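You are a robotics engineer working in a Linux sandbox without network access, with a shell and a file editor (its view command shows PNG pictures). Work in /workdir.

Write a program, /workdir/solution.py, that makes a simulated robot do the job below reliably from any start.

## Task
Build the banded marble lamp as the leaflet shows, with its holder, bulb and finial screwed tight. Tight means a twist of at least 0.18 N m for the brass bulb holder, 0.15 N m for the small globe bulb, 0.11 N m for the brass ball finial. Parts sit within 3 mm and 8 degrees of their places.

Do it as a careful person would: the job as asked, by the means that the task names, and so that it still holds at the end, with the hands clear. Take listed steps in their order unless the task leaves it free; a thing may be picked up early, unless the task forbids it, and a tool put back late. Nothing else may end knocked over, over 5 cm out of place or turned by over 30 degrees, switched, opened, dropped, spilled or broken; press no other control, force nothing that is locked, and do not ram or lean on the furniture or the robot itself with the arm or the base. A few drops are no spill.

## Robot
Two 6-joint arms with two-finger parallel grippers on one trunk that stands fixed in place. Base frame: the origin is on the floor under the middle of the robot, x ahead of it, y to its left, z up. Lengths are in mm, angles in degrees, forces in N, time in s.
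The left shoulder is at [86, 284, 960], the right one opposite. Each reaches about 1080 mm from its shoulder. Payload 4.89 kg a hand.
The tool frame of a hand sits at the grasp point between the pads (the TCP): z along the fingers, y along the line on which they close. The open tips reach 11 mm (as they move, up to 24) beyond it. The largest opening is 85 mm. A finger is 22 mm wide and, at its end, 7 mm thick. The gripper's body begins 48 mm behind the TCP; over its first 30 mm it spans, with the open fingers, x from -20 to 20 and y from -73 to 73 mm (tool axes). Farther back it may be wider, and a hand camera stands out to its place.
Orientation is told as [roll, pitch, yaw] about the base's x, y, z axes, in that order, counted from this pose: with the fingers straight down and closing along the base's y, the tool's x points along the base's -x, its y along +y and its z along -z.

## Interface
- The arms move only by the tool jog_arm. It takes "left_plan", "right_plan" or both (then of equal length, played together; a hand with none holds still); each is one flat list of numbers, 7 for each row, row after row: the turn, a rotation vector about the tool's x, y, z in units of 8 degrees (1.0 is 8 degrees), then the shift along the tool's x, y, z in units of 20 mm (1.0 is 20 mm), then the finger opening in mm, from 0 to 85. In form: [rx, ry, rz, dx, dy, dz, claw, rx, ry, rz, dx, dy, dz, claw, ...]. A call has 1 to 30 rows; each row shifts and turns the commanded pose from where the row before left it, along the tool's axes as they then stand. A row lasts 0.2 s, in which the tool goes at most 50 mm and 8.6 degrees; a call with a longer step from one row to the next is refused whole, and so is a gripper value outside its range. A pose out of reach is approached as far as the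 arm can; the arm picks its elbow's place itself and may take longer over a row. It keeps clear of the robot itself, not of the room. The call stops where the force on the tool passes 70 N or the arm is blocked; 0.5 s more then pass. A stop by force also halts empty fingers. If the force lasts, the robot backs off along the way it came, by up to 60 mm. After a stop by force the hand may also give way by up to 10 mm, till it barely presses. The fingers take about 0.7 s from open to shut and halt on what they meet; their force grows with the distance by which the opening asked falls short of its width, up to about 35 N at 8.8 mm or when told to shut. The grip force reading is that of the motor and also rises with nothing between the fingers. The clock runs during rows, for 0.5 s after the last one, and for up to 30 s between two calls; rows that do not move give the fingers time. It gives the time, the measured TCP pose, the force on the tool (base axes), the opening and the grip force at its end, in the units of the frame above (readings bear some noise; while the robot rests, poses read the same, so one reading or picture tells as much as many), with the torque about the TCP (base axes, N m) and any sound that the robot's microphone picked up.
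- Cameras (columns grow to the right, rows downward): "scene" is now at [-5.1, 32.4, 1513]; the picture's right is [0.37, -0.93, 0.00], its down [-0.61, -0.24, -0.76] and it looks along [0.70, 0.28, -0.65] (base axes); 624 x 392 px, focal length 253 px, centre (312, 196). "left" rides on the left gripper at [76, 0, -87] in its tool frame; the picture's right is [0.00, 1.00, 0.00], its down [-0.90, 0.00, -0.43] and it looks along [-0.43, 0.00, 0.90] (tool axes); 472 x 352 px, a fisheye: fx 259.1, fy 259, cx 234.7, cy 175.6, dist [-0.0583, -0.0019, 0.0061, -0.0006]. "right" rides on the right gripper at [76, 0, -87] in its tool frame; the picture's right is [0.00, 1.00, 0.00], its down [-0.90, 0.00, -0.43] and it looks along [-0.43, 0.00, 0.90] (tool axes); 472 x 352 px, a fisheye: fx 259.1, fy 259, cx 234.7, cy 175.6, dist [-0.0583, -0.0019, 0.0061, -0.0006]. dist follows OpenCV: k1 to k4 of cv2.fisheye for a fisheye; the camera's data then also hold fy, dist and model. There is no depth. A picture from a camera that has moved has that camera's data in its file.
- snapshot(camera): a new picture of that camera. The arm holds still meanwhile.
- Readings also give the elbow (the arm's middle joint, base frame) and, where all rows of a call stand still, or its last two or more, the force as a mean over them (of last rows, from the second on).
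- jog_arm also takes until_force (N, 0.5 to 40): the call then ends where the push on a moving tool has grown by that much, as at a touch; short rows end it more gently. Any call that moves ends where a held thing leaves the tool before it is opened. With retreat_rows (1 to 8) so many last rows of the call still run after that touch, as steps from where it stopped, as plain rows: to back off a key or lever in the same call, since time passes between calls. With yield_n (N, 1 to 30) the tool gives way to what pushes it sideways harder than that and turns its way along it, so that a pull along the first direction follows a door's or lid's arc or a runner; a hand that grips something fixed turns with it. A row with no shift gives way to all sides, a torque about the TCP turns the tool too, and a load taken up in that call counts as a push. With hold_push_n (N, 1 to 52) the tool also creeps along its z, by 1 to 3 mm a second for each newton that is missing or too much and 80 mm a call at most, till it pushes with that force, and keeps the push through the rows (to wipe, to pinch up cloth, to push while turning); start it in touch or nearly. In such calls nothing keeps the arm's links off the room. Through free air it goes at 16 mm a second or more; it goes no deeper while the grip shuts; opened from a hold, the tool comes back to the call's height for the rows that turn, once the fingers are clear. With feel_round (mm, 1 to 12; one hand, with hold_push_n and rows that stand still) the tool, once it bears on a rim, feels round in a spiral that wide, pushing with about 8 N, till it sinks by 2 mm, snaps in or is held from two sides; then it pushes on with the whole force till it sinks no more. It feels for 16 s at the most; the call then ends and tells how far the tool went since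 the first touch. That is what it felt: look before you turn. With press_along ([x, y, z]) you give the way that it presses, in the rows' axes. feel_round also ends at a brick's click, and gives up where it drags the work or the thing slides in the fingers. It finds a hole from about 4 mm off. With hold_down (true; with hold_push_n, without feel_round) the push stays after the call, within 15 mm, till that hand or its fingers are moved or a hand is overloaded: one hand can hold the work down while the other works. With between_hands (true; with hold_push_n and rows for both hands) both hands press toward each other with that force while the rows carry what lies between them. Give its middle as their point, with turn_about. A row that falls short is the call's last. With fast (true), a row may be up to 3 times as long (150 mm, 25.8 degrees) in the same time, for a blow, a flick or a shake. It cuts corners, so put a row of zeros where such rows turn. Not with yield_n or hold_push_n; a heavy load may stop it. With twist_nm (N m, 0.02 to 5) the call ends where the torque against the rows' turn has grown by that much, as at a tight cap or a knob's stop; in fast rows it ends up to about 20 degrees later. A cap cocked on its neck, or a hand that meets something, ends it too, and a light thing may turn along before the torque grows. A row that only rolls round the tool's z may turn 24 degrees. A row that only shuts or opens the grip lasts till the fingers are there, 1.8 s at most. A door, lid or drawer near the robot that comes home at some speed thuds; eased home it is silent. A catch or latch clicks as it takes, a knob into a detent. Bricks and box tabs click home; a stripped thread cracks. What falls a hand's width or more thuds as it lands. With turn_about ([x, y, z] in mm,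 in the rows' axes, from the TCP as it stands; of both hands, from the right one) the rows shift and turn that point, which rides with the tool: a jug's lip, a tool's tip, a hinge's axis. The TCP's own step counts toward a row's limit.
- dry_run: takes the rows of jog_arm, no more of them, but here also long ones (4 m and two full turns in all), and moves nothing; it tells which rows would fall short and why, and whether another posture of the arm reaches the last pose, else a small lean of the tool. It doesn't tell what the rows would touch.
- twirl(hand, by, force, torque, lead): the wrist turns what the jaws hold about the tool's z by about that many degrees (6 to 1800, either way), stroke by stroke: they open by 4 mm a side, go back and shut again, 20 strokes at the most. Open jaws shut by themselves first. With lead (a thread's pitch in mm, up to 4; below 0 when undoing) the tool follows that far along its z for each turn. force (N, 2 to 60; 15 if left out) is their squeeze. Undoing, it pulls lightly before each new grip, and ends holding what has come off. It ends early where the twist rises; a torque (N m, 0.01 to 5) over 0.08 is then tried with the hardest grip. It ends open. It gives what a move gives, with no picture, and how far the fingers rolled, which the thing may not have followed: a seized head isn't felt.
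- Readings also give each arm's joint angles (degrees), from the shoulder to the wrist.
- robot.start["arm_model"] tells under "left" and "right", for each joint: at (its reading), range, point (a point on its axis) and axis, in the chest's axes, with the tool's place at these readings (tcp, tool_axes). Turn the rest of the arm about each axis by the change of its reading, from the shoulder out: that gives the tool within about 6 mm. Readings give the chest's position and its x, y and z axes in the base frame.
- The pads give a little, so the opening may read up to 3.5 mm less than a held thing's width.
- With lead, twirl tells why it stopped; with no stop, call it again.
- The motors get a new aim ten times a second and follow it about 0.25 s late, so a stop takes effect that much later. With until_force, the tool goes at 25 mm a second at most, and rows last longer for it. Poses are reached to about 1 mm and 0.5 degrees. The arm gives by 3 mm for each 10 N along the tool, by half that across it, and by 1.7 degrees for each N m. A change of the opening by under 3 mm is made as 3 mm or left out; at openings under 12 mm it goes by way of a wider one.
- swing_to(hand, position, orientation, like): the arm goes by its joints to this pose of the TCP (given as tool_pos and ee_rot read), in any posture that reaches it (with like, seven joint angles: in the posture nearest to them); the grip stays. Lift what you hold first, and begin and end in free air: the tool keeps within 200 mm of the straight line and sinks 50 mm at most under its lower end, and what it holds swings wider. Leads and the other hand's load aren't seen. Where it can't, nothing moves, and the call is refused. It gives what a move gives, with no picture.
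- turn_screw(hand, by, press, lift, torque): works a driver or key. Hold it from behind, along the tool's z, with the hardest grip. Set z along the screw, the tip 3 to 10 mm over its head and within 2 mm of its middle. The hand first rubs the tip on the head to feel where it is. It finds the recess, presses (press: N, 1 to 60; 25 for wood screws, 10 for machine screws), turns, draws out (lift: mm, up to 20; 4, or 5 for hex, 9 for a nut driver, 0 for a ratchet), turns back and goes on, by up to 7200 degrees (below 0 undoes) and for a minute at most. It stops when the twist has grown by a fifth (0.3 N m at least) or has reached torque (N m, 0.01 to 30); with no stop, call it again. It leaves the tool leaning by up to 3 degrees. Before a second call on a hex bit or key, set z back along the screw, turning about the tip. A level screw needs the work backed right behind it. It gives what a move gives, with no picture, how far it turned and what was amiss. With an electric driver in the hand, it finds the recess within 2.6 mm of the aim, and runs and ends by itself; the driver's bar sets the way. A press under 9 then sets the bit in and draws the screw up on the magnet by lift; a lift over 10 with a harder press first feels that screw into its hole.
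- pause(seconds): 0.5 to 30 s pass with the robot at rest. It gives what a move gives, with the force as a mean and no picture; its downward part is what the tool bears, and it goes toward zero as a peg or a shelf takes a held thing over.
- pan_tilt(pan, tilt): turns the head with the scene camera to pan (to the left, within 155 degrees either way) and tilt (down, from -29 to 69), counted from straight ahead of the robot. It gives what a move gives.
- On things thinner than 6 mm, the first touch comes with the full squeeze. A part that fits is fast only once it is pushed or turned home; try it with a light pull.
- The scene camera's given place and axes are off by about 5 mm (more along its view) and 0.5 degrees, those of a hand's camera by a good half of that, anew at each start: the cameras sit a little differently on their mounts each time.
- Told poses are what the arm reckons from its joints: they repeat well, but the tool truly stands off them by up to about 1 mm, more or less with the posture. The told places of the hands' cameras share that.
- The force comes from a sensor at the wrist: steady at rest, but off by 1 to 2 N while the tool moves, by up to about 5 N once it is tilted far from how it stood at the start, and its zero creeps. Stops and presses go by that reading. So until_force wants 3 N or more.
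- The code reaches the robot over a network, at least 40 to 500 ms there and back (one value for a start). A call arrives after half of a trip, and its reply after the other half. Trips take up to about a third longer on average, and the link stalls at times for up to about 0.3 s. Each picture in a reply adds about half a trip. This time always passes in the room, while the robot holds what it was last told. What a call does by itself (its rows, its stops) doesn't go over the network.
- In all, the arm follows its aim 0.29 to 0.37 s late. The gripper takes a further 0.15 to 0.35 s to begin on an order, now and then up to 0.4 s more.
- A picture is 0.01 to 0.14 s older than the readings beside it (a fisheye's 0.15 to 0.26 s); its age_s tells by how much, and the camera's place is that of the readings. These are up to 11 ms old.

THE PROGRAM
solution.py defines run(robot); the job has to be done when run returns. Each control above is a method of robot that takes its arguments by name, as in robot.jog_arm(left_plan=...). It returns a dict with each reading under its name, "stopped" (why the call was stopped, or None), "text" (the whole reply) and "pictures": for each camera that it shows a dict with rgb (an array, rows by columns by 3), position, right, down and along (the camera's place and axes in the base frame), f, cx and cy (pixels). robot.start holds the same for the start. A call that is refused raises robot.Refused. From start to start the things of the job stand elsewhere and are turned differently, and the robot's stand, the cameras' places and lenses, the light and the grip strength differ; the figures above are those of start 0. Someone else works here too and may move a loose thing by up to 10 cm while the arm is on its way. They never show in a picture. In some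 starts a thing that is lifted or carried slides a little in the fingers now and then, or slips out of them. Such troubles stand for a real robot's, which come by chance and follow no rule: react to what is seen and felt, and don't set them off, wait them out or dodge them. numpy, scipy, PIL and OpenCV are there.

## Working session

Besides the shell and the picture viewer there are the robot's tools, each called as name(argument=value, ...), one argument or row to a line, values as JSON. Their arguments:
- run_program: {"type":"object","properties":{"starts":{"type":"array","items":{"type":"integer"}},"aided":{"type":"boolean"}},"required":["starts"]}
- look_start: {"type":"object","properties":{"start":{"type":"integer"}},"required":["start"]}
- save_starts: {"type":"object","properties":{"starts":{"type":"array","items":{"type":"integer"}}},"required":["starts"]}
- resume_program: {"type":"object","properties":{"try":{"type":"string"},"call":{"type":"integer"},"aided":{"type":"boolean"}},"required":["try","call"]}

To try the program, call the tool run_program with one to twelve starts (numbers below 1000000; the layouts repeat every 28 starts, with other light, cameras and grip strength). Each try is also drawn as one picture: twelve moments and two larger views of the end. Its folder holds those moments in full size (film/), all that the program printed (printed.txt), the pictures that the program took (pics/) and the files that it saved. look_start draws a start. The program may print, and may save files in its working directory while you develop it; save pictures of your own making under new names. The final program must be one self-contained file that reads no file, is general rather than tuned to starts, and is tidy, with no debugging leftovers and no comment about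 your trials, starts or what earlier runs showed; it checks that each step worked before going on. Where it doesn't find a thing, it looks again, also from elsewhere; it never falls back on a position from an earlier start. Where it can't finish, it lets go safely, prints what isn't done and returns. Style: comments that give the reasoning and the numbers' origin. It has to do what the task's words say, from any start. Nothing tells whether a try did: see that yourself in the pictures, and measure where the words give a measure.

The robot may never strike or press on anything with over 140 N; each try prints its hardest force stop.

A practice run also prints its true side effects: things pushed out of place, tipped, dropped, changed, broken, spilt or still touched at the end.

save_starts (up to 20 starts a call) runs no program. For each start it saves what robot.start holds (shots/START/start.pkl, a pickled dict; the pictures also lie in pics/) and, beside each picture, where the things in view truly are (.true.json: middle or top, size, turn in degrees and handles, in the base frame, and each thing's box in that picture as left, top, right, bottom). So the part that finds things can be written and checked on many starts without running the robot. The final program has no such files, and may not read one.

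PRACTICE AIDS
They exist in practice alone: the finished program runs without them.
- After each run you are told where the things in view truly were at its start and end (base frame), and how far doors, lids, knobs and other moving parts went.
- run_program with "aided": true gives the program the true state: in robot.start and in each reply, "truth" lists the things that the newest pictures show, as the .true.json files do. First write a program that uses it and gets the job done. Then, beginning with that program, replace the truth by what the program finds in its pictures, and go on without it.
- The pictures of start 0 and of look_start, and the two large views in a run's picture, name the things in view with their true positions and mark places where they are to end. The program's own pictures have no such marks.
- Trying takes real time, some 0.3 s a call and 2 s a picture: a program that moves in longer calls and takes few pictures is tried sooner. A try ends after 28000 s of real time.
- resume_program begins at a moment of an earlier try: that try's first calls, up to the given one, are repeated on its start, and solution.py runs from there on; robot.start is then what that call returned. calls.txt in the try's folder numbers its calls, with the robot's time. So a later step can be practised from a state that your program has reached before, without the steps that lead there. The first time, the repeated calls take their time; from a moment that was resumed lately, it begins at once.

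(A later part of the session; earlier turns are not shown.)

```bash
cd /workdir; cat src/10_geom* src/20_parts*
```

```text
import collections
import functools
import itertools

import cv2
import numpy as np
from scipy.spatial import ConvexHull
from scipy.spatial.distance import cdist
from scipy.spatial.transform import Rotation

cv2.setNumThreads(1)

# ======================================================================================
# Geometry. Lengths are in mm, angles in degrees, poses are 4 x 4 matrices.
# ======================================================================================

X, Y, UP = np.eye(3)
TABLE = 740.0  # height of the bench top above the floor


def unit(v):
    v = np.asarray(v, float)
    return v / (np.sqrt((v * v).sum(-1, keepdims=True)) + 1e-12)


def cross(a, b):
    """Cross product along the last axis, without np.cross's overhead."""
    return a[..., [1, 2, 0]] * b[..., [2, 0, 1]] - a[..., [2, 0, 1]] * b[..., [1, 2, 0]]


def turn(axis, degrees):
    return cv2.Rodrigues(np.radians(degrees) * np.asarray(axis, float))[0]


def turn_vector(R):
    return Rotation.from_matrix(R).as_rotvec(degrees=True)


def angle(a, b):
    return np.degrees(np.arccos(np.clip(unit(a) @ unit(b), -1, 1)))


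def heading(degrees):
    return np.array([np.cos(np.radians(degrees)), np.sin(np.radians(degrees)), 0.0])


def bearing(v):
    return np.degrees(np.arctan2(v[1], v[0]))


def pose(p=(0, 0, 0), R=np.eye(3)):
    T = np.eye(4)
    T[:3, :3], T[:3, 3] = R, p
    return T


def inverse(T):
    return pose(-T[:3, :3].T @ T[:3, 3], T[:3, :3].T)


def place(T, points):
    return np.asarray(points, float) @ T[:3, :3].T + T[:3, 3]


def shifted(T, by):
    return pose(T[:3, 3] + by, T[:3, :3])


def turned(T, R, about):
    """T turned by R (base axes) about a point."""
    return pose(about + R @ (T[:3, 3] - about), R @ T[:3, :3])


def align(a, b):
    """The least rotation that takes direction a to direction b."""
    axis = cross(unit(a), unit(b))
    return turn(unit(axis) if axis @ axis > 1e-12 else X, angle(a, b))


def line(a, b, spacing, ends=False):
    """Evenly spaced points on a segment, with or without its ends."""
    a, b = np.asarray(a, float), np.asarray(b, float)
    n = max(1, int(round(np.linalg.norm(b - a) / spacing)))
    t = np.linspace(0, 1, n + 1) if ends else (np.arange(n) + 0.5) / n
    return a + t[:, None] * (b - a)


def circle(n):
    a = (np.arange(n) + 0.5) * 2 * np.pi / n
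    return np.column_stack([np.cos(a), np.sin(a), np.zeros(n)])


class Solid:
    """A convex body, kept as the planes that bound it."""

    def __init__(self, corners):
        self.corners = np.asarray(corners, float)
        self.planes = np.unique(ConvexHull(self.corners).equations.round(4), axis=0)
        self.middle = (self.corners.min(0) + self.corners.max(0)) / 2
        self.radius = np.linalg.norm(self.corners - self.middle, axis=1).max()

    def distance(self, points):
        """Signed distance; a little too small beyond edges, which errs on the safe side."""
        return (self.planes[:, :3] @ points.T + self.planes[:, 3:]).max(0)

    def hides(self, points, eye, grow):
        """Which of the sight lines from the points to the eye pass through the body."""
        at_point = self.planes[:, :3] @ points.T + (self.planes[:, 3:] - grow)
        at_eye = self.planes[:, :3] @ eye + (self.planes[:, 3] - grow)
        t = at_point / (at_point - at_eye[:, None] + 1e-9)
        facing = at_eye > 0
        # A line is inside after crossing the last plane turned from the eye, till it crosses one facing it.
        enter = np.where(at_point[~facing] > 0, t[~facing], 0).max(0, initial=0)
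        leave = np.where(at_point[facing] > 0, -1, t[facing]).min(0, initial=1)
        return enter < leave


class Shape:
    """A thing as a union of convex solids, with the contours that a camera sees of it."""

    def __init__(self, spacing):
        self.spacing = spacing  # between contour samples
        self.solids, self.skin = [], []
        self.creases, self.tubes, self.balls = [], [], []

    def solid(self, corners, skin):
        self.solids.append(Solid(corners))
        self.skin.append(skin)
        return self

    def crease(self, a, b, normal, other_normal):
        tangent = unit(np.subtract(b, a))
        self.creases += [np.r_[p, tangent, normal, other_normal] for p in line(a, b, self.spacing)]

    def ring(self, radius, z, face, at=(0, 0), rim=True):
        """A circle on a face that looks up (face = 1) or down (-1); a rim is seen from the side too."""
        for d in circle(max(10, int(2 * np.pi * radius / self.spacing))):
            self.creases.append(np.r_[np.r_[at, z] + radius * d, cross(UP, d), face * UP, d if rim else face * UP - 0.01 * d])
        return self

    def block(self, low, high, z0, z1, at=(0, 0), hole=0.0):
        """A box or a tapered block: low and high are its (x, y) sizes at z0 and z1."""
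        signs = np.array([[1, 1], [-1, 1], [-1, -1], [1, -1]]) / 2
        lower = np.column_stack([signs * low + at, np.full(4, z0)])
        upper = np.column_stack([signs * high + at, np.full(4, z1)])
        sides = [unit(cross(lower[(i + 1) % 4] - lower[i], upper[i] - lower[i])) for i in range(4)]
        skin = []
        for i in range(4):
            j = (i + 1) % 4
            for a, b, n, m in ((lower[i], lower[j], -UP, sides[i]), (upper[i], upper[j], UP, sides[i]),
                               (lower[i], upper[i], sides[i], sides[i - 1])):
                self.crease(a, b, n, m)
                skin.append(line(a, b, max(8.0, self.spacing), ends=True))
            for z, face in ((z0, -UP), (z1, UP)) if hole else ():
                self.crease(np.r_[signs[i] * hole, z], np.r_[signs[j] * hole, z], face, face - 0.01 * sides[i])
        return self.solid(np.vstack([lower, upper]), np.vstack(skin))

    def cylinder(self, radius, z0, z1, at=(0, 0), ends=(-1, 1), top_radius=None, wall=None):
        radii = (radius, radius if top_radius is None else top_radius)
        a, b = np.r_[at, z0], np.r_[at, z1]
        for face in ends:
            self.ring(radii[face > 0], z1 if face > 0 else z0, face, at)
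        self.tubes += [np.r_[p, UP, np.interp(p[2], (z0, z1), radii), side] for p in line(a, b, self.spacing) for side in (-1, 1)]
        rim = circle(max(8, int(radius * 0.6)))
        skin = [line(a + radii[0] * d, b + radii[1] * d, 12.0, ends=True) for d in rim]
        if wall is None:
            return self.solid(np.vstack([a + radii[0] * circle(16), b + radii[1] * circle(16)]), np.vstack(skin))
        for pair in zip(circle(16), np.roll(circle(16), 1, 0)):
            self.solid([end + r * d for end in (a, b) for r in (radius - wall, radius) for d in pair], np.vstack(skin))
        return self

    def wire(self, points, radius):
        for a, b in zip(np.array(points[:-1], float), np.array(points[1:], float)):
            self.tubes += [np.r_[p, unit(b - a), radius, side] for p in line(a, b, self.spacing) for side in (-1, 1)]
            section = radius * circle(6) @ align(UP, (b - a) * np.sign(b[2] - a[2] + 1e-9)).T
            self.solid(np.vstack([a + section, b + section]), line(a, b, 6.0, ends=True))
        return self

    def ball(self, radius, z):
        self.balls += [np.r_[0, 0, z, radius, d[:2]] for d in circle(int(2 * np.pi * radius / self.spacing))]
        levels = np.radians([-85, -60, -30, 0, 30, 60, 85])
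        corners = np.vstack([radius * np.cos(e) * circle(12) + (z + radius * np.sin(e)) * UP for e in levels])
        return self.solid(corners, corners[::2])

    def done(self, airy):
        """airy: it is all wire and wall, so that the bench shows through it."""
        self.skin = np.unique(np.vstack(self.skin).round(2), axis=0)
        self.creases = np.array(self.creases).reshape(-1, 12)
        self.tubes = np.array(self.tubes).reshape(-1, 8)
        self.balls = np.array(self.balls).reshape(-1, 6)
        self.corners = np.vstack([s.corners for s in self.solids])
        self.middle = (self.corners.min(0) + self.corners.max(0)) / 2
        self.radius = np.linalg.norm(self.corners - self.middle, axis=1).max()
        # Points a few millimetres under the surface: no bench can show where they are.
        half = np.ptp(self.corners, axis=0) / 2
        core = self.middle + (self.skin - self.middle) * np.maximum(1 - 5 / half, 0.3)
        core = self.skin if airy else core[self.distance(core) < -1]
        self.airy = airy
        self.core = core[np.random.default_rng(0).permutation(len(core))[:30]]
        return self

    def distance(self, points):
        return np.min([s.distance(points) for s in self.solids], axis=0)

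    def contours(self, eye):
        """Samples of the contour seen from a point, with tangents that have the thing on their right."""
        c = self.creases
        sight = eye - c[:, :3]
        first, second = (sight * c[:, 6:9]).sum(1), (sight * c[:, 9:]).sum(1)
        # A face at under 6 degrees of grazing shows no edge of its own.
        facing = np.maximum(first, second) > 0.1 * np.linalg.norm(sight, axis=1)
        nearer = np.where((first > second)[:, None], c[:, 6:9], c[:, 9:])
        outward = c[:, 6:9] + c[:, 9:]
        found = [(c[:, :3], c[:, 3:6], outward - (outward * nearer).sum(1, keepdims=True) * nearer, facing)]
        if len(self.tubes):
            t = self.tubes
            sight = eye - t[:, :3]
            across = sight - (sight * t[:, 3:6]).sum(1, keepdims=True) * t[:, 3:6]
            away = np.linalg.norm(across, axis=1, keepdims=True) + 1e-6
            s = np.minimum(t[:, 6:7] / away, 1)
            outward = (s * across + np.sqrt(1 - s * s) * t[:, 7:] * cross(t[:, 3:6], across)) / away
            found.append((t[:, :3] + t[:, 6:7] * outward, t[:, 3:6], outward, away[:, 0] > t[:, 6] + 0.15 * np.linalg.norm(sight, axis=1)))
        if len(self.balls):
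            b = self.balls
            away = np.linalg.norm(eye - b[:, :3], axis=1, keepdims=True)
            sight = (eye - b[:, :3]) / away
            first = unit(cross(sight, np.array([0.01, 0.02, 1.0])))
            outward = b[:, 4:5] * first + b[:, 5:6] * cross(sight, first)
            s = np.minimum(b[:, 3:4] / away, 1)
            points = b[:, :3] + b[:, 3:4] * (s * sight + np.sqrt(1 - s * s) * outward)
            found.append((points, cross(sight, outward), outward, np.ones(len(b), bool)))
        points, tangents, outward, keep = map(np.concatenate, zip(*found))
        sense = np.where((cross(eye - points, tangents) * outward).sum(1) > 0, 1, -1)
        return points[keep], (tangents * sense[:, None])[keep]


# ======================================================================================
# The kit. Sizes are measured on the parts; each frame has z up as the part is fitted
# and its origin in the middle of its underside.
# ======================================================================================

HOLE = 13.0  # the square hole in the blocks, bands and saddle
SLAB, SHOULDER, ROD_TOP = 26.0, 148.5, 163.0  # the foot: top of its slab, square rod, threaded tip
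SLEEVE_X, SADDLE_PLATE, SLEEVE_TOP = 35.0, 6.0, 24.0
HARP_WIRE = [(35, 0), (35, 18), (42, 48), (42, 74), (35, 96), (21, 107), (8, 110)]
HARP_HUB, HARP_TOP = (103.0, 115.0), 130.0
SHADE_RADIUS, SHADE_HEIGHT, WASHER = 75.0, 108.0, (99.0, 102.0)
BOARD, PEG_SEAT = 8.0, 18.0
RIB = 0.8  # the holder's ribs stand out of its body by this
GLOBE, KNOB = 49.5, 26.5  # centres of the bulb's globe and the finial's ball
CUP_X, SOCKET_X, STAND_SEAT = -60.0, 45.0, 12.0  # on the stand


def make_shapes():
    saddle = Shape(3).block((82, 32), (82, 32), 0, SADDLE_PLATE, hole=HOLE)
    harp = Shape(3).cylinder(11, *HARP_HUB).cylinder(3, HARP_HUB[1], HARP_TOP, ends=(1,))
    stand = Shape(5).block((190, 60), (190, 60), 0, STAND_SEAT).cylinder(13.5, STAND_SEAT, 30, (CUP_X, 0), ends=(1,))
    for side in (-1, 1):
        saddle.cylinder(6, SADDLE_PLATE, SLEEVE_TOP, (side * SLEEVE_X, 0), ends=(1,))
        harp.wire([(side * x, 0, z) for x, z in HARP_WIRE], 2.0)
        stand.cylinder(7, STAND_SEAT, 30, (SOCKET_X + side * SLEEVE_X, 0), ends=(1,))
    shade = Shape(6).cylinder(SHADE_RADIUS, 0, SHADE_HEIGHT, wall=1.5).cylinder(13, *WASHER, ends=(1,))
    for k in range(3):
        shade.wire([r * heading(120 * k) + 100.5 * UP for r in (14, 72)], 1.5)
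    # The leaflet is an A3 card that leans back by 25 degrees on a prop; its face looks along -x.
    leaflet, face = Shape(12), np.array([(125, -210, 269), (0, -210, 0), (0, 210, 0), (125, 210, 269)], float)
    for a, b in zip(face, face[1:]):
        leaflet.crease(a, b, unit([-269, 0, 125]), unit([-269, 0, 125]))
    leaflet.solid(np.vstack([face, face[1:3] + 200 * X]), np.vstack([line(face[i - 1], face[i], 15) for i in range(4)]))
    foot = Shape(4).block((110, 110), (110, 110), 0, SLAB).block((12, 12), (12, 12), SLAB, SHOULDER)
    bulb = Shape(2.5).cylinder(3.5, 0, 3.5, ends=(-1,), top_radius=6.5).cylinder(6.7, 3.5, 18, ends=(-1,))
    bulb.cylinder(7.5, 18, 26, ends=(), top_radius=10.5)
    shapes = {
        'foot': foot.cylinder(5, SHOULDER, ROD_TOP, ends=(1,)),
        'short block': Shape(3).block((56, 56), (40, 40), 0, 32, hole=HOLE),
        'band': Shape(3).block((42.2, 42.2), (42.2, 42.2), 0, 6, hole=HOLE),
        'thin block': Shape(3).block((40, 40), (40, 40), 0, 12, hole=HOLE),
        'tall block': Shape(3).block((40, 40), (52, 52), 0, 44, hole=HOLE),
        'saddle': saddle,
        'holder': Shape(2.5).cylinder(14.2, 0, 40),
        'bulb': bulb.cylinder(10.5, 26, 35, ends=(), top_radius=18).ball(22.4, GLOBE),
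        'finial': Shape(2).cylinder(10, 0, 12).ball(13.3, KNOB),
        'harp': harp,
        'shade': shade,
        'leaflet': leaflet,
        'peg board': Shape(8).block((330, 60), (330, 60), 0, BOARD),
        'stand': stand.ring(7.3, 30, 1, (CUP_X, 0), rim=False),
    }
    return {name: shape.done(name in ('harp', 'shade')) for name, shape in shapes.items()}


SHAPES = make_shapes()


class Thing:
    def __init__(self, kind, T, level=True):
        self.kind, self.shape, self.T = kind, SHAPES[kind], T
        self.level = level  # it lies flat on a known height, so only x, y and yaw are open
        self.score, self.inspected, self.doubted = 0.0, False, False
        self.ready = False  # it lies where one grip will take it to its place on the lamp

    @property
    def T(self):
        return self._T

    @T.setter
    def T(self, T):
        self._T, self.middle = T, place(T, self.shape.middle)
```

```bash
cd /workdir; cat src/30_cam*
```

```text
# ======================================================================================
# The gripper's shape, for sight lines and for clearance. It is a parallel linkage, so
# the fingertips advance as it shuts.
# ======================================================================================

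PAD_HALF, PAD_LENGTH = 11.0, 37.5
CAMERA = pose((76.3, 0, -86.6), turn(Y, -25.48) @ turn(UP, 90))  # as told, in the tool frame


def fingertip(opening):
    """How far the tips reach beyond the TCP (measured by touching the bench)."""
    return float(np.interp(opening, [0, 12, 30, 43, 56, 70, 85], [24.4, 24.5, 23.8, 22.6, 20.1, 16.5, 11.3]))


def slab(half_x, outline):
    """Corners of a (y, z) outline drawn out along the tool's x."""
    return np.array([(x, y, z) for x in (-half_x, half_x) for y, z in outline], float)


def bar(a, b, radius):
    """Outline of a link between two pivots."""
    return [np.add(end, radius * d[:2]) for end in (a, b) for d in circle(6)]


def finger_parts(opening):
    """Corners of each finger's pad, its back, its knuckle and its two links."""
    w, tip = opening / 2, fingertip(opening)
    root = tip - PAD_LENGTH
    inner, outer = (w + 7.7, tip - 44.5), (w + 25.7, tip - 51)
    crank = np.interp(opening, [0, 43, 85], [55, 61, 62]), np.interp(opening, [0, 43, 85], [-63, -74, -87])
    parts = [slab(PAD_HALF, [(w, tip), (w + 7, tip), (w + 7, root), (w, root)]),
             slab(7.5, [(w + 7, tip - 6), (w + 11.5, tip - 8), (w + 14, root - 4), (w + 7, root - 4)]),
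             slab(7.5, bar(inner, outer, 7.5)),
             slab(19.5, bar(inner, (13.2, -77), 6.5)),
             slab(13.5, bar(outer, crank, 7.5))]
    return parts + [corners * [1, -1, 1] for corners in parts]


PALM = slab(20.0, [(-20, -48), (20, -48), (42, -78), (42, -102), (-42, -102), (-42, -78)])


@functools.cache
def gripper(opening):
    return [Solid(corners) for corners in finger_parts(opening) + [PALM]]


# ======================================================================================
# Pictures from the hand cameras
# ======================================================================================

EDGE_SLOPE = 7.0  # grey levels per pixel that make half an edge; grain gives about 2


class Mount:
    """How a camera truly sits against its told pose, and its true focal length against the told one."""

    def __init__(self):
        self.error = np.zeros(7)  # shift, turn vector (camera axes) and zoom in per cent
        self.T = np.eye(4)

    def correct(self, step):
        self.error = self.error + step
        self.T = pose(self.error[:3], turn(self.error[3:6], 1))


class View:
    """One picture, with the tool's pose and opening when it was taken."""

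    def __init__(self, picture, side, tool, opening, mount):
        self.side, self.tool, self.opening = side, tool, opening
        self.mount = mount  # shared by all views of this camera, and refined in place
        self.focal = np.array([picture['f'], picture['fy']])
        self.centre = np.array([picture['cx'], picture['cy']])
        self.dist = np.asarray(picture['dist'])
        self.rgb = picture['rgb']
        self.size = np.array(self.rgb.shape[1::-1])
        # Brightness and two colour differences. Colour counts more, because it marks the
        # parts' outlines on the green bench while shadows and highlights change brightness.
        mix = np.array([[0.3, 0.4, 0.3], [2.0, -2.0, 0.0], [0.0, 0.9, -0.9]], np.float32)
        self.image = cv2.GaussianBlur(self.rgb.astype(np.float32) @ mix.T, (0, 0), 0.7)
        self.hand = gripper(round(opening))

    @property
    def T(self):
        return self.tool @ CAMERA @ self.mount.T

    def project(self, points, T=None):
        """Pixels of base-frame points, by OpenCV's fisheye model."""
        T = self.T if T is None else T
        p = (points - T[:3, 3]) @ T[:3, :3]
        off = np.sqrt(p[..., 0] ** 2 + p[..., 1] ** 2) + 1e-9
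        theta = np.minimum(np.arctan2(off, p[..., 2]), 1.5)
        k, t2 = self.dist, theta * theta
        scale = theta * (1 + t2 * (k[0] + t2 * (k[1] + t2 * (k[2] + t2 * k[3])))) / off
        return p[..., :2] * scale[..., None] * self.focal * (1 + self.mount.error[6] / 100) + self.centre

    def within(self, pixels, border=3):
        """Inside the frame and inside the lens's image circle (265 px)."""
        radius = np.sqrt(((pixels - self.centre) ** 2).sum(-1))
        return (pixels > border).all(-1) & (pixels < self.size - 1 - border).all(-1) & (radius < 262 - border)

    def sample(self, image, pixels):
        flat = pixels.reshape(len(pixels), -1, 2).astype(np.float32)
        values = cv2.remap(image, flat, None, cv2.INTER_LINEAR, borderMode=cv2.BORDER_REPLICATE)
        return values.reshape(pixels.shape[:-1] + image.shape[2:])

    def open(self):
        """Mask of the pixels that show the room, not the gripper or the lens's dark corners."""
        hand = np.zeros(self.rgb.shape[:2], np.uint8)
        for solid in self.hand:
            cv2.fillConvexPoly(hand, cv2.convexHull(self.project(place(self.tool, solid.corners)).astype(np.int32)), 1)
        pixels = np.stack(np.meshgrid(*map(np.arange, self.size)), -1)
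        return ((cv2.dilate(hand, np.ones((13, 13))) == 0) & self.within(pixels)).astype(np.uint8)

    def green(self):
        """1 where a pixel shows the bench, lit or shaded, and 0 elsewhere."""
        rgb = cv2.GaussianBlur(self.rgb.astype(np.float32), (0, 0), 0.8)
        tint = (rgb[..., 1] - rgb[..., 0]) / (rgb[..., 1] + rgb[..., 0] + 20)
        # Each picture has its own colour cast, so the bench in it sets the scale.
        bench = np.median(np.r_[tint[(tint > 0.05) & (rgb[..., 1] > 60)], 0.09])
        return np.clip((tint / np.float32(bench) - 0.35) / 0.3, 0, 1)

    def behind_hand(self, points, grow):
        hidden = np.zeros(len(points), bool)
        near = np.flatnonzero(self.sample(self.open, self.project(points)) == 0) if len(points) else ()
        if len(near):
            to_tool = inverse(self.tool)
            points, eye = place(to_tool, points[near]), place(to_tool, self.T[:3, 3])
            hidden[near] = np.any([solid.hides(points, eye, grow) for solid in self.hand], axis=0)
        return hidden

    def behind(self, points, things):
        eye, hidden = self.T[:3, 3], np.zeros(len(points), bool)
        rays = unit(points - eye)
        for thing in things:
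            to_it = thing.middle - eye
            near = np.flatnonzero(rays @ to_it > np.sqrt(max(to_it @ to_it - thing.shape.radius ** 2, 0)))
            if len(near):
                local = inverse(thing.T)
                for solid in thing.shape.solids:
                    hidden[near] |= solid.hides(place(local, points[near]), place(local, eye), 1.0)
        return hidden

    def contour(self, thing, others=()):
        """The thing's visible contour: base-frame points and their tangents."""
        eye = place(inverse(thing.T), self.T[:3, 3])
        points, tangents = thing.shape.contours(eye)
        keep = self.within(self.project(place(thing.T, points)))
        points, tangents = points[keep], tangents[keep]
        keep = np.ones(len(points), bool)
        if len(thing.shape.solids) > 1:
            for solid in thing.shape.solids:
                keep &= ~solid.hides(points, eye, -0.4)
        points, tangents = place(thing.T, points[keep]), tangents[keep] @ thing.T[:3, :3].T
        keep = ~self.behind_hand(points, 0.8) & ~self.behind(points, [t for t in others if t is not thing])
        return points[keep], tangents[keep]

    def edges(self, points, tangents, reach, half=EDGE_SLOPE):
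        """Look across the contour for the nearest strong edge, up to reach pixels away.

        Returns the pixels found, the contour's outward normals there and each edge's strength (0 to 1).
        """
        pixels = self.project(points)
        along = unit(self.project(points + 0.5 * tangents) - pixels)
        normals = along[:, ::-1] * [1, -1]
        steps = np.arange(-np.ceil(reach) - 1.5, np.ceil(reach) + 1.6, 0.5)
        grid = (pixels[:, None, None] + steps[:, None, None] * normals[:, None, None]
                + np.array([-1.2, 0, 1.2])[:, None] * along[:, None, None])
        profile = self.sample(self.image, grid).mean(2)
        slope = np.sqrt(((profile[:, 2:] - profile[:, :-2]) ** 2).sum(-1))
        left, middle, right, steps = slope[:, :-2], slope[:, 1:-1], slope[:, 2:], steps[2:-2]
        strength = middle ** 2 / (middle ** 2 + half ** 2)
        merit = strength * ((middle >= left) & (middle >= right)) * np.exp(-(steps / reach) ** 2)
        if reach > 2:
            # No part is green: an edge with bench just outside it outranks highlights, shadows and the far side.
            green = self.sample(self.green, grid[:, :, 1])
            inside, outside = np.pad(green, ((0, 0), (1, 0)), 'edge')[:, :-5], np.pad(green, ((0, 0), (0, 1)), 'edge')[:, 5:]
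            merit *= (1 - 0.7 * inside) * (1 + 1.5 * outside * (1 - inside))
        best = np.arange(len(points)), merit.argmax(1)
        bend = np.minimum(left[best] - 2 * middle[best] + right[best], -1e-6)
        offset = steps[best[1]] + 0.25 * np.clip((left[best] - right[best]) / bend, -1, 1)
        return pixels + offset[:, None] * normals, normals, strength[best] * (merit[best] > 0)


# ======================================================================================
# Fitting shapes to pictures
# ======================================================================================

# How far a pose may be off, as spreads of its shift and its turn about the base axes.
RESTING = (20, 20, 0.02, 0.02, 0.02, 20)  # on a known level: only x, y and yaw are open
FREE = (20, 20, 10, 15, 15, 20)


def edge_equations(view, points, targets, normals):
    """Distances (px) from projected points to their edges, and their gradients in the base frame."""
    T = view.T
    pixels = view.project(points[:, None] + np.vstack([np.zeros(3), 0.1 * np.eye(3)]), T)
    slopes = ((pixels[:, 1:] - pixels[:, :1]) * normals[:, None]).sum(-1) / 0.1
    return ((targets - pixels[:, 0]) * normals).sum(-1), slopes


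def twist_rows(points, slopes, about):
    return np.hstack([slopes, np.radians(cross(points - about, slopes))])


def fit(group, views, others=(), spread=RESTING, reaches=(5, 3, 2, 1.2), frame=None):
    """Move things as one body till their contours lie on the pictures' edges (robust Gauss-Newton).

    The spread holds along the axes and about the origin of frame; by default these are the
    base axes and the first thing's middle.
    """
    frame = pose(group[0].middle) if frame is None else frame
    axes = np.kron(np.eye(2), frame[:3, :3])
    prior, moved = axes @ np.diag(1 / np.square(spread, dtype=float)) @ axes.T, np.zeros(6)
    for reach in reaches:
        found = []
        for view, thing in itertools.product(views, group):
            points, tangents = view.contour(thing, others)
            if len(points):
                found.append((view, thing, place(inverse(thing.T), points), *view.edges(points, tangents, reach)))
        for _ in range(2):
            H, g, about = prior.copy(), -prior @ moved, frame[:3, 3] + moved[:3]
            for view, thing, local, targets, normals, strength in found:
                points = place(thing.T, local)
                miss, slopes = edge_equations(view, points, targets, normals)
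                rows = twist_rows(points, slopes, about)
                weight = strength / (1 + (2 * miss / reach) ** 2) ** 2
                H += (rows.T * weight) @ rows
                g += rows.T @ (weight * miss)
            step = np.linalg.solve(H, g)
            moved += step
            for thing in group:
                thing.T = shifted(turned(thing.T, turn(step[3:], 1), about), step[:3])
    return support(group, views, others)


def support(group, views, others=()):
    """The share of the visible contour that lies on an edge, or None if too little of it is in view."""
    marks = [np.zeros(0)]
    for view, thing in itertools.product(views, group):
        points, tangents = view.contour(thing, others)
        if len(points):
            # The shapes are good to 0.8 mm, which close up is more than the pixel that the edges are good to.
            slack = np.clip(0.8 * view.focal[0] / np.linalg.norm(points - view.T[:3, 3], axis=1), 1, 2)
            targets, _, strength = view.edges(points, tangents, min(2, 1.5 * slack.mean()))
            marks.append(strength * np.exp(-0.5 * ((targets - view.project(points)) ** 2).sum(-1) / slack ** 2))
    marks = np.concatenate(marks)
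    return marks.mean() if len(marks) >= 12 else None


def pad_outline():
    """The front edges of the wide-open pads in the tool frame, where a true camera shows them."""
    near, far, inner, outer, tip = 10.0, -9.0, 42.1, 49.9, 9.5
    ends = [((near, inner + 1.5, tip), (near, outer - 0.5, tip)),
            ((near - 2, inner, tip), (far + 2, inner, tip)),
            ((far, inner, tip - 2), (far, inner, tip - 28)),
            ((near, outer, tip - 2), (near, outer, tip - 8))]
    samples = np.array([np.r_[p, unit(np.subtract(b, a))] for a, b in ends for p in line(a, b, 1.5)])
    samples = np.vstack([samples, samples * [1, -1, 1, 1, -1, 1]])
    return samples[:, :3], samples[:, 3:]


MOUNT_SPREAD = (3, 3, 3, 0.3, 0.3, 0.3, 0.4)


def calibrate(things, views, reaches=(5, 3, 2, 1.5)):
    """Fit the things and both cameras' mounts together.

    The things fix the mounts at bench distance; the pads, whose place is known, fix them close up.
    """
    mounts = list({id(view.mount): view.mount for view in views}.values())
    first = 6 * len(things)
    spread = np.concatenate([RESTING if thing.level else FREE for thing in things] + [MOUNT_SPREAD] * len(mounts))
    pads = pad_outline()
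    for reach in reaches:
        found = []
        for view in views:
            for i, thing in enumerate(things):
                if np.linalg.norm(view.T[:3, 3] - thing.middle) < 520:
                    points, tangents = view.contour(thing, things)
                    if len(points):
                        found.append((view, i, place(inverse(thing.T), points), reach, *view.edges(points, tangents, reach)))
            if view.opening > 84:
                points, tangents = place(view.tool, pads[0]), pads[1] @ view.tool[:3, :3].T
                found.append((view, None, points, 2.5 * reach, *view.edges(points, tangents, 2.5 * reach, 60)))
        for _ in range(2):
            H = np.diag(1 / spread ** 2)
            g = -H @ np.concatenate([np.zeros(first)] + [mount.error for mount in mounts])
            for view, i, points, scale, targets, normals, strength in found:
                T = view.T
                points = points if i is None else place(things[i].T, points)
                miss, slopes = edge_equations(view, points, targets, normals)
                rows = np.column_stack([-twist_rows(place(inverse(T), points), slopes @ T[:3, :3], 0),
                                        ((targets - view.centre) * normals).sum(-1) / 100])
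                index = first + 7 * mounts.index(view.mount) + np.arange(7)
                if i is not None:
                    rows, index = np.hstack([twist_rows(points, slopes, things[i].middle), rows]), np.r_[6 * i + np.arange(6), index]
                weight = strength / (1 + (2 * miss / scale) ** 2) ** 2
                H[np.ix_(index, index)] += (rows.T * weight) @ rows
                g[index] += rows.T @ (weight * miss)
            step = np.linalg.solve(H, g)
            for thing, change in zip(things, step[:first].reshape(-1, 6)):
                thing.T = shifted(turned(thing.T, turn(change[3:], 1), thing.middle), change[:3])
            for mount, change in zip(mounts, step[first:].reshape(-1, 7)):
                mount.correct(change)
```

```bash
cd /workdir; cat src/40_find*
```

```text
# ======================================================================================
# Finding things: all views are laid over each other on level planes above the bench.
# An edge adds up only on the plane at its true height.
# ======================================================================================

CELL, LEVEL = 2.5, 4.0  # grid pitch across and between the planes
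GRID_LOW, GRID_SIZE = np.array([500.0, -520.0]), (288, 592)  # what the two arms can reach of the bench


def cell_of(points):
    return np.round((np.asarray(points)[..., :2] - GRID_LOW) / CELL).astype(int)


def cell_on_grid(point):
    return tuple(np.clip(cell_of(point), 0, np.subtract(GRID_SIZE, 1)))


def disc(radius):
    return cv2.getStructuringElement(cv2.MORPH_ELLIPSE, (2 * int(radius / CELL) + 1,) * 2)


class Ground:
    def __init__(self, views):
        self.views, self.levels = views, {}
        seen, green = np.zeros((2,) + GRID_SIZE, np.float32)
        for view, (pixels, weight) in zip(views, self.laid(6.0)):
            seen += weight
            green += weight * view.sample(view.green, pixels)
        # A cell is bare if a third of its views show green: the others may be looking past a thing.
        self.bare = (green > 0.17 * seen + 0.05).astype(np.uint8)
        self.bench = np.zeros(GRID_SIZE, np.uint8)
        count, labels, stats, _ = cv2.connectedComponentsWithStats(cv2.erode(self.bare, disc(5)))
        if count > 1:
            largest = (labels == 1 + stats[1:, cv2.CC_STAT_AREA].argmax()).astype(np.uint8)
            cv2.fillConvexPoly(self.bench, cv2.convexHull(cv2.findNonZero(largest)), 1)

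    def laid(self, height):
        """For each view: the pixel of every cell on this plane, and how much that view counts there."""
        axes = [low + CELL * (4 * np.arange(n // 4) + 1.5) for low, n in zip(GRID_LOW, GRID_SIZE)]
        points = np.stack(np.meshgrid(*axes, [TABLE + height], indexing='ij'), -1)[:, :, 0]
        for view in self.views:
            nearness = np.minimum(400 / np.linalg.norm(points - view.T[:3, 3], axis=-1), 1) ** 3
            pixels, nearness = (cv2.resize(a.astype(np.float32), GRID_SIZE[::-1]) for a in (view.project(points), nearness))
            yield pixels, nearness * cv2.remap(view.open, pixels, None, cv2.INTER_NEAREST)

    def edges(self, level):
        """Mean edge on a plane: its size is the strength, its phase twice the normal's angle."""
        if level not in self.levels:
            total, seen = np.zeros(GRID_SIZE + (2,), np.float32), np.full(GRID_SIZE, 0.3, np.float32)
            channels = np.ones((1, 3), np.float32)
            for view, (pixels, weight) in zip(self.views, self.laid(level * LEVEL)):
                image = view.sample(view.image, pixels)
                gx, gy = (cv2.Sobel(image, -1, *order, scale=1 / 8) for order in ((0, 1), (1, 0)))
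                xx, yy, xy = (cv2.transform(a * b, channels) for a, b in ((gx, gx), (gy, gy), (gx, gy)))
                share = weight / (xx + yy + EDGE_SLOPE ** 2)
                total[..., 0] += share * (xx - yy)
                total[..., 1] += share * 2 * xy
                seen += weight
            self.levels[level] = (total / seen[..., None]).view(np.complex64).ravel()
        return self.levels[level]

    def covered(self, but=()):
        """Cells of the bench that are not bare, leaving out the footprints of some things."""
        cells = cv2.dilate(1 - self.bare, disc(8)) & self.bench
        for thing in but:
            cv2.fillConvexPoly(cells, cv2.convexHull(cell_of(place(thing.T, thing.shape.corners))[:, ::-1].astype(np.int32)), 0)
        return cells

    def match(self, shape, T, cells):
        """How well the shape's outline from above lies on edges, with its middle over each cell."""
        points, tangents = shape.contours(place(inverse(T), 5000 * UP))
        points, tangents = place(T, points), tangents @ T[:3, :3].T
        # Steep lines belong to no plane, and the planes are only kept for low things and rims.
        keep = (abs(tangents[:, 2]) < 0.7) & ((points[:, 2] < TABLE + 62) | (abs(tangents[:, 2]) < 0.05))
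        keep = np.flatnonzero(keep)[::max(1, keep.sum() // 40)]
        offsets = np.round(points[keep, :2] / CELL).astype(int) @ [GRID_SIZE[1], 1]
        phases = -np.exp(-2j * np.arctan2(tangents[keep, 1], tangents[keep, 0])).astype(np.complex64)
        # Each direction counts alike, so that a long board is also placed by its short ends.
        weights = 1 / (np.maximum(np.outer(phases, phases.conj()).real, 0) ** 2).sum(1)
        phases *= weights / weights.sum()
        levels = np.round((points[keep, 2] - TABLE) / LEVEL).astype(int)
        total = np.zeros(len(cells), np.complex64)
        for offset, phase, level in zip(offsets, phases, levels):
            total += self.edges(level).take(cells + offset, mode='clip') * phase
        score, inside = total.real.copy(), place(T, shape.core)
        inside = inside[inside[:, 2] < TABLE + 50][:8 if shape.radius < 60 else None]
        if len(inside) and not shape.airy:
            offsets = np.round(inside[:, :2] / CELL).astype(int) @ [GRID_SIZE[1], 1]
            score -= 0.7 * self.bare.take(cells + offsets[:, None], mode='clip').mean(0)
        return score

    def guesses(self, kind, rests, mask, count):
        """The best distinct poses for a kind of thing, its middle somewhere on the mask."""
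        shape, cells, found = SHAPES[kind], np.flatnonzero(mask), []
        for rest in rests if len(cells) else ():
            # Yaw steps move the outline's far ends by about two cells.
            reach = np.linalg.norm(place(rest.T, shape.corners)[:, :2], axis=1).max()
            for yaw in np.arange(0, rest.period, np.degrees(2.2 * CELL / reach)):
                T = turned(rest.T, turn(UP, yaw), np.zeros(3))
                score = self.match(shape, T, cells)
                for _ in range(min(count, 4)):
                    best = score.argmax()
                    at = np.divmod(cells[best], GRID_SIZE[1])
                    found.append((score[best], shifted(T, np.r_[GRID_LOW + CELL * np.array(at), 0]), rest))
                    score[(abs(cells // GRID_SIZE[1] - at[0]) < 7) & (abs(cells % GRID_SIZE[1] - at[1]) < 7)] = -1
        kept = []
        for score, T, rest in sorted(found, key=lambda f: -f[0]):
            guess = Thing(kind, T, rest.level)
            if all(np.linalg.norm(guess.middle - other.middle) > 12 or np.trace(T[:3, :3].T @ other.T[:3, :3]) < 2.5
                   for other in kept):
                guess.score = score
                kept.append(guess)
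                if len(kept) == count:
                    break
        return kept


class Rest:
    """A way of lying: which way in the thing is up, on what height, and after what yaw it repeats."""

    def __init__(self, kind, up, period, height=0.0, level=True):
        shape, R = SHAPES[kind], align(up, UP)
        lowest = (shape.corners @ R.T)[:, 2].min()
        self.T = pose(np.r_[-(R @ shape.middle)[:2], TABLE + height - lowest], R)
        self.period, self.level = period, level  # level: it lies flat on a known height


def tipped(degrees, toward=X):
    return turn(cross(UP, toward), degrees) @ UP


def leaning(kind, directions, angles=(12, 23, 34)):
    return [Rest(kind, tipped(a, toward), 360, level=False) for toward in directions for a in angles]


# How far a part's axis is from plumb when it lies on its side; tapers make this differ from 90 degrees.
ON_ITS_SIDE = {'holder': 90, 'finial': 83, 'bulb': 78, 'short block': 104, 'tall block': 82, 'saddle': 90, 'harp': 85, 'shade': 90}

# How things are expected to lie, and then how else they may lie, as after a fall.
USUAL_RESTS = {
    'leaflet': [Rest('leaflet', UP, 360)],
    'peg board': [Rest('peg board', UP, 180)],
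    'stand': [Rest('stand', UP, 360)],
    'foot': [Rest('foot', UP, 90)],
    'shade': [Rest('shade', UP, 1)],
    'short block': [Rest('short block', UP, 90)],
    'tall block': [Rest('tall block', UP, 90)],
    'thin block': [Rest('thin block', UP, 90)],
    'band': [Rest('band', UP, 90, height) for height in (PEG_SEAT, 0)],
    'saddle': [Rest('saddle', UP, 180), Rest('saddle', UP, 180, 11, level=False)] + leaning('saddle', (X, Y)),
    'holder': [Rest('holder', X, 180, RIB)],
    'bulb': [Rest('bulb', tipped(a), 360, level=a == 78) for a in (78, 95, 114)],
    'finial': [Rest('finial', tipped(83), 360)],
}
ODD_RESTS = {
    'saddle': [Rest('saddle', UP, 180, BOARD, level=False)] + leaning('saddle', (X, Y)),
    'bulb': [Rest('bulb', tipped(a), 360, level=False) for a in (95, 114)],
}


def best_views(thing, views, count=5):
    """The views that show most of the thing, and show it largest."""
    core, worth = place(thing.T, thing.shape.core), {}
    for view in views:
        share = (view.within(view.project(core)) & ~view.behind_hand(core, 2)).mean()
        if share > 0.25:
            worth[view] = share / np.linalg.norm(view.T[:3, 3] - thing.middle)
    return sorted(worth, key=worth.get, reverse=True)[:count]


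def looks(thing, views, others=()):
    """Over the thing's visible area: the share of bench green, and how yellow it is."""
    green, yellow = [], []
    for view in views:
        points = place(thing.T, thing.shape.core)
        points = points[view.within(view.project(points))]
        points = points[~view.behind_hand(points, 2) & ~view.behind(points, [t for t in others if t is not thing])]
        if len(points):
            pixels = view.project(points)
            red, _, blue = view.sample(view.rgb, pixels).astype(float).T
            green += list(view.sample(view.green, pixels))
            yellow += list((red - blue) / (red + blue + 20))
    return (np.mean(green), np.mean(yellow)) if green else (0.0, 0.0)


MARBLE = ('short block', 'tall block', 'thin block', 'bulb')
LEAST_YELLOW = {'band': 0.12, 'holder': 0.15, 'finial': 0.15, 'saddle': 0.05}  # flat brass may glare white
LARGE = ('leaflet', 'peg board', 'stand', 'foot', 'shade')
KIT = LARGE + ('harp', 'short block', 'tall block', 'thin block', 'thin block', 'band', 'band', 'band', 'saddle', 'holder', 'bulb', 'finial')
TRUSTED = 0.42  # right poses score 0.5 to 0.85; wrong ones that nothing else rules out stay under 0.4


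def merit(thing, views, others):
    """Edge support, less what speaks against it: bench showing through, or the wrong colour."""
    share = support([thing], views, others)
    if share is None or thing.shape.airy:
        return share
    green, yellow = looks(thing, views, others)
    off_colour = yellow - 0.08 if thing.kind in MARBLE else LEAST_YELLOW.get(thing.kind, -1) - yellow
    return share - 1.5 * max(green - 0.04, 0) - 3 * max(off_colour, 0)


def settle(thing, views, others):
    """Fit a loose thing to the views and score it."""
    views = best_views(thing, views)
    if thing.kind == 'shade':
        turn_spokes(thing, views[:2], others)
    fit([thing], views, others, RESTING if thing.level else FREE)
    thing.score = merit(thing, views, others)
    return thing.score


def turn_spokes(shade, views, others):
    trials = [Thing('shade', shade.T @ pose(R=turn(UP, yaw))) for yaw in range(0, 120, 5)]
    others = [thing for thing in others if thing is not shade]
    shade.T = max(trials, key=lambda trial: support([trial], views, others) or 0).T


def overlap(a, b):
    """How deep two things reach into each other."""
    if np.linalg.norm(a.middle - b.middle) > a.shape.radius + b.shape.radius:
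        return -np.inf
    return max(-q.shape.distance(place(inverse(q.T) @ p.T, np.vstack([p.shape.skin, p.shape.core]))).min()
               for p, q in ((a, b), (b, a)))


def of_kind(things, kind):
    return [thing for thing in things if thing.kind == kind]


def missing(things):
    kinds = list(KIT)
    for thing in things:
        if thing.kind in kinds:
            kinds.remove(thing.kind)
    return kinds


def search(ground, things, kinds, rests):
    """Add to things those of the kinds that the views show, the surest first."""
    guesses = []
    for kind in dict.fromkeys(kinds):
        # Bands and the saddle may lie on something flat, and the saddle may cover a thin block.
        shared = {'band': ('peg board',), 'saddle': ('peg board', 'stand', 'thin block'), 'thin block': ('saddle',)}
        mask = ground.covered([thing for thing in things if thing.kind not in shared.get(kind, ())])
        if kind in ('leaflet', 'shade'):  # their middles may show bench, or lie beyond it
            mask = cv2.dilate(mask, disc(70))
            mask[::2] = mask[:, ::2] = 0
        guesses += ground.guesses(kind, rests.get(kind, ()), mask, 3 if kind in LARGE else 2 + 2 * kinds.count(kind))
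    guesses = [guess for guess in guesses if settle(guess, ground.views, things) is not None]
    for guess in sorted(guesses, key=lambda g: -g.score - 0.05 * g.level):
        if guess.kind in missing(things) and all(overlap(guess, thing) < 3.5 for thing in things):
            # Scored again, since what was accepted meanwhile may hide a part of it.
            if (settle(guess, ground.views, things) or 0) > TRUSTED:
                things.append(guess)


def take_stock(ground, things):
    """Look for whatever of the kit is not among things."""
    for kind in LARGE:
        if kind in missing(things):
            search(ground, things, [kind], USUAL_RESTS)
    for stand in of_kind(things, 'stand') if 'harp' in missing(things) else ():
        harp = Thing('harp', stand.T @ pose((SOCKET_X, 0, STAND_SEAT)), level=False)
        if (settle(harp, ground.views, things) or 0) > TRUSTED:
            things.append(harp)
    # Each round leaves less bench unexplained, and so fewer false leads for the next.
    for _ in range(3):
        search(ground, things, [kind for kind in missing(things) if kind not in LARGE], USUAL_RESTS)
```

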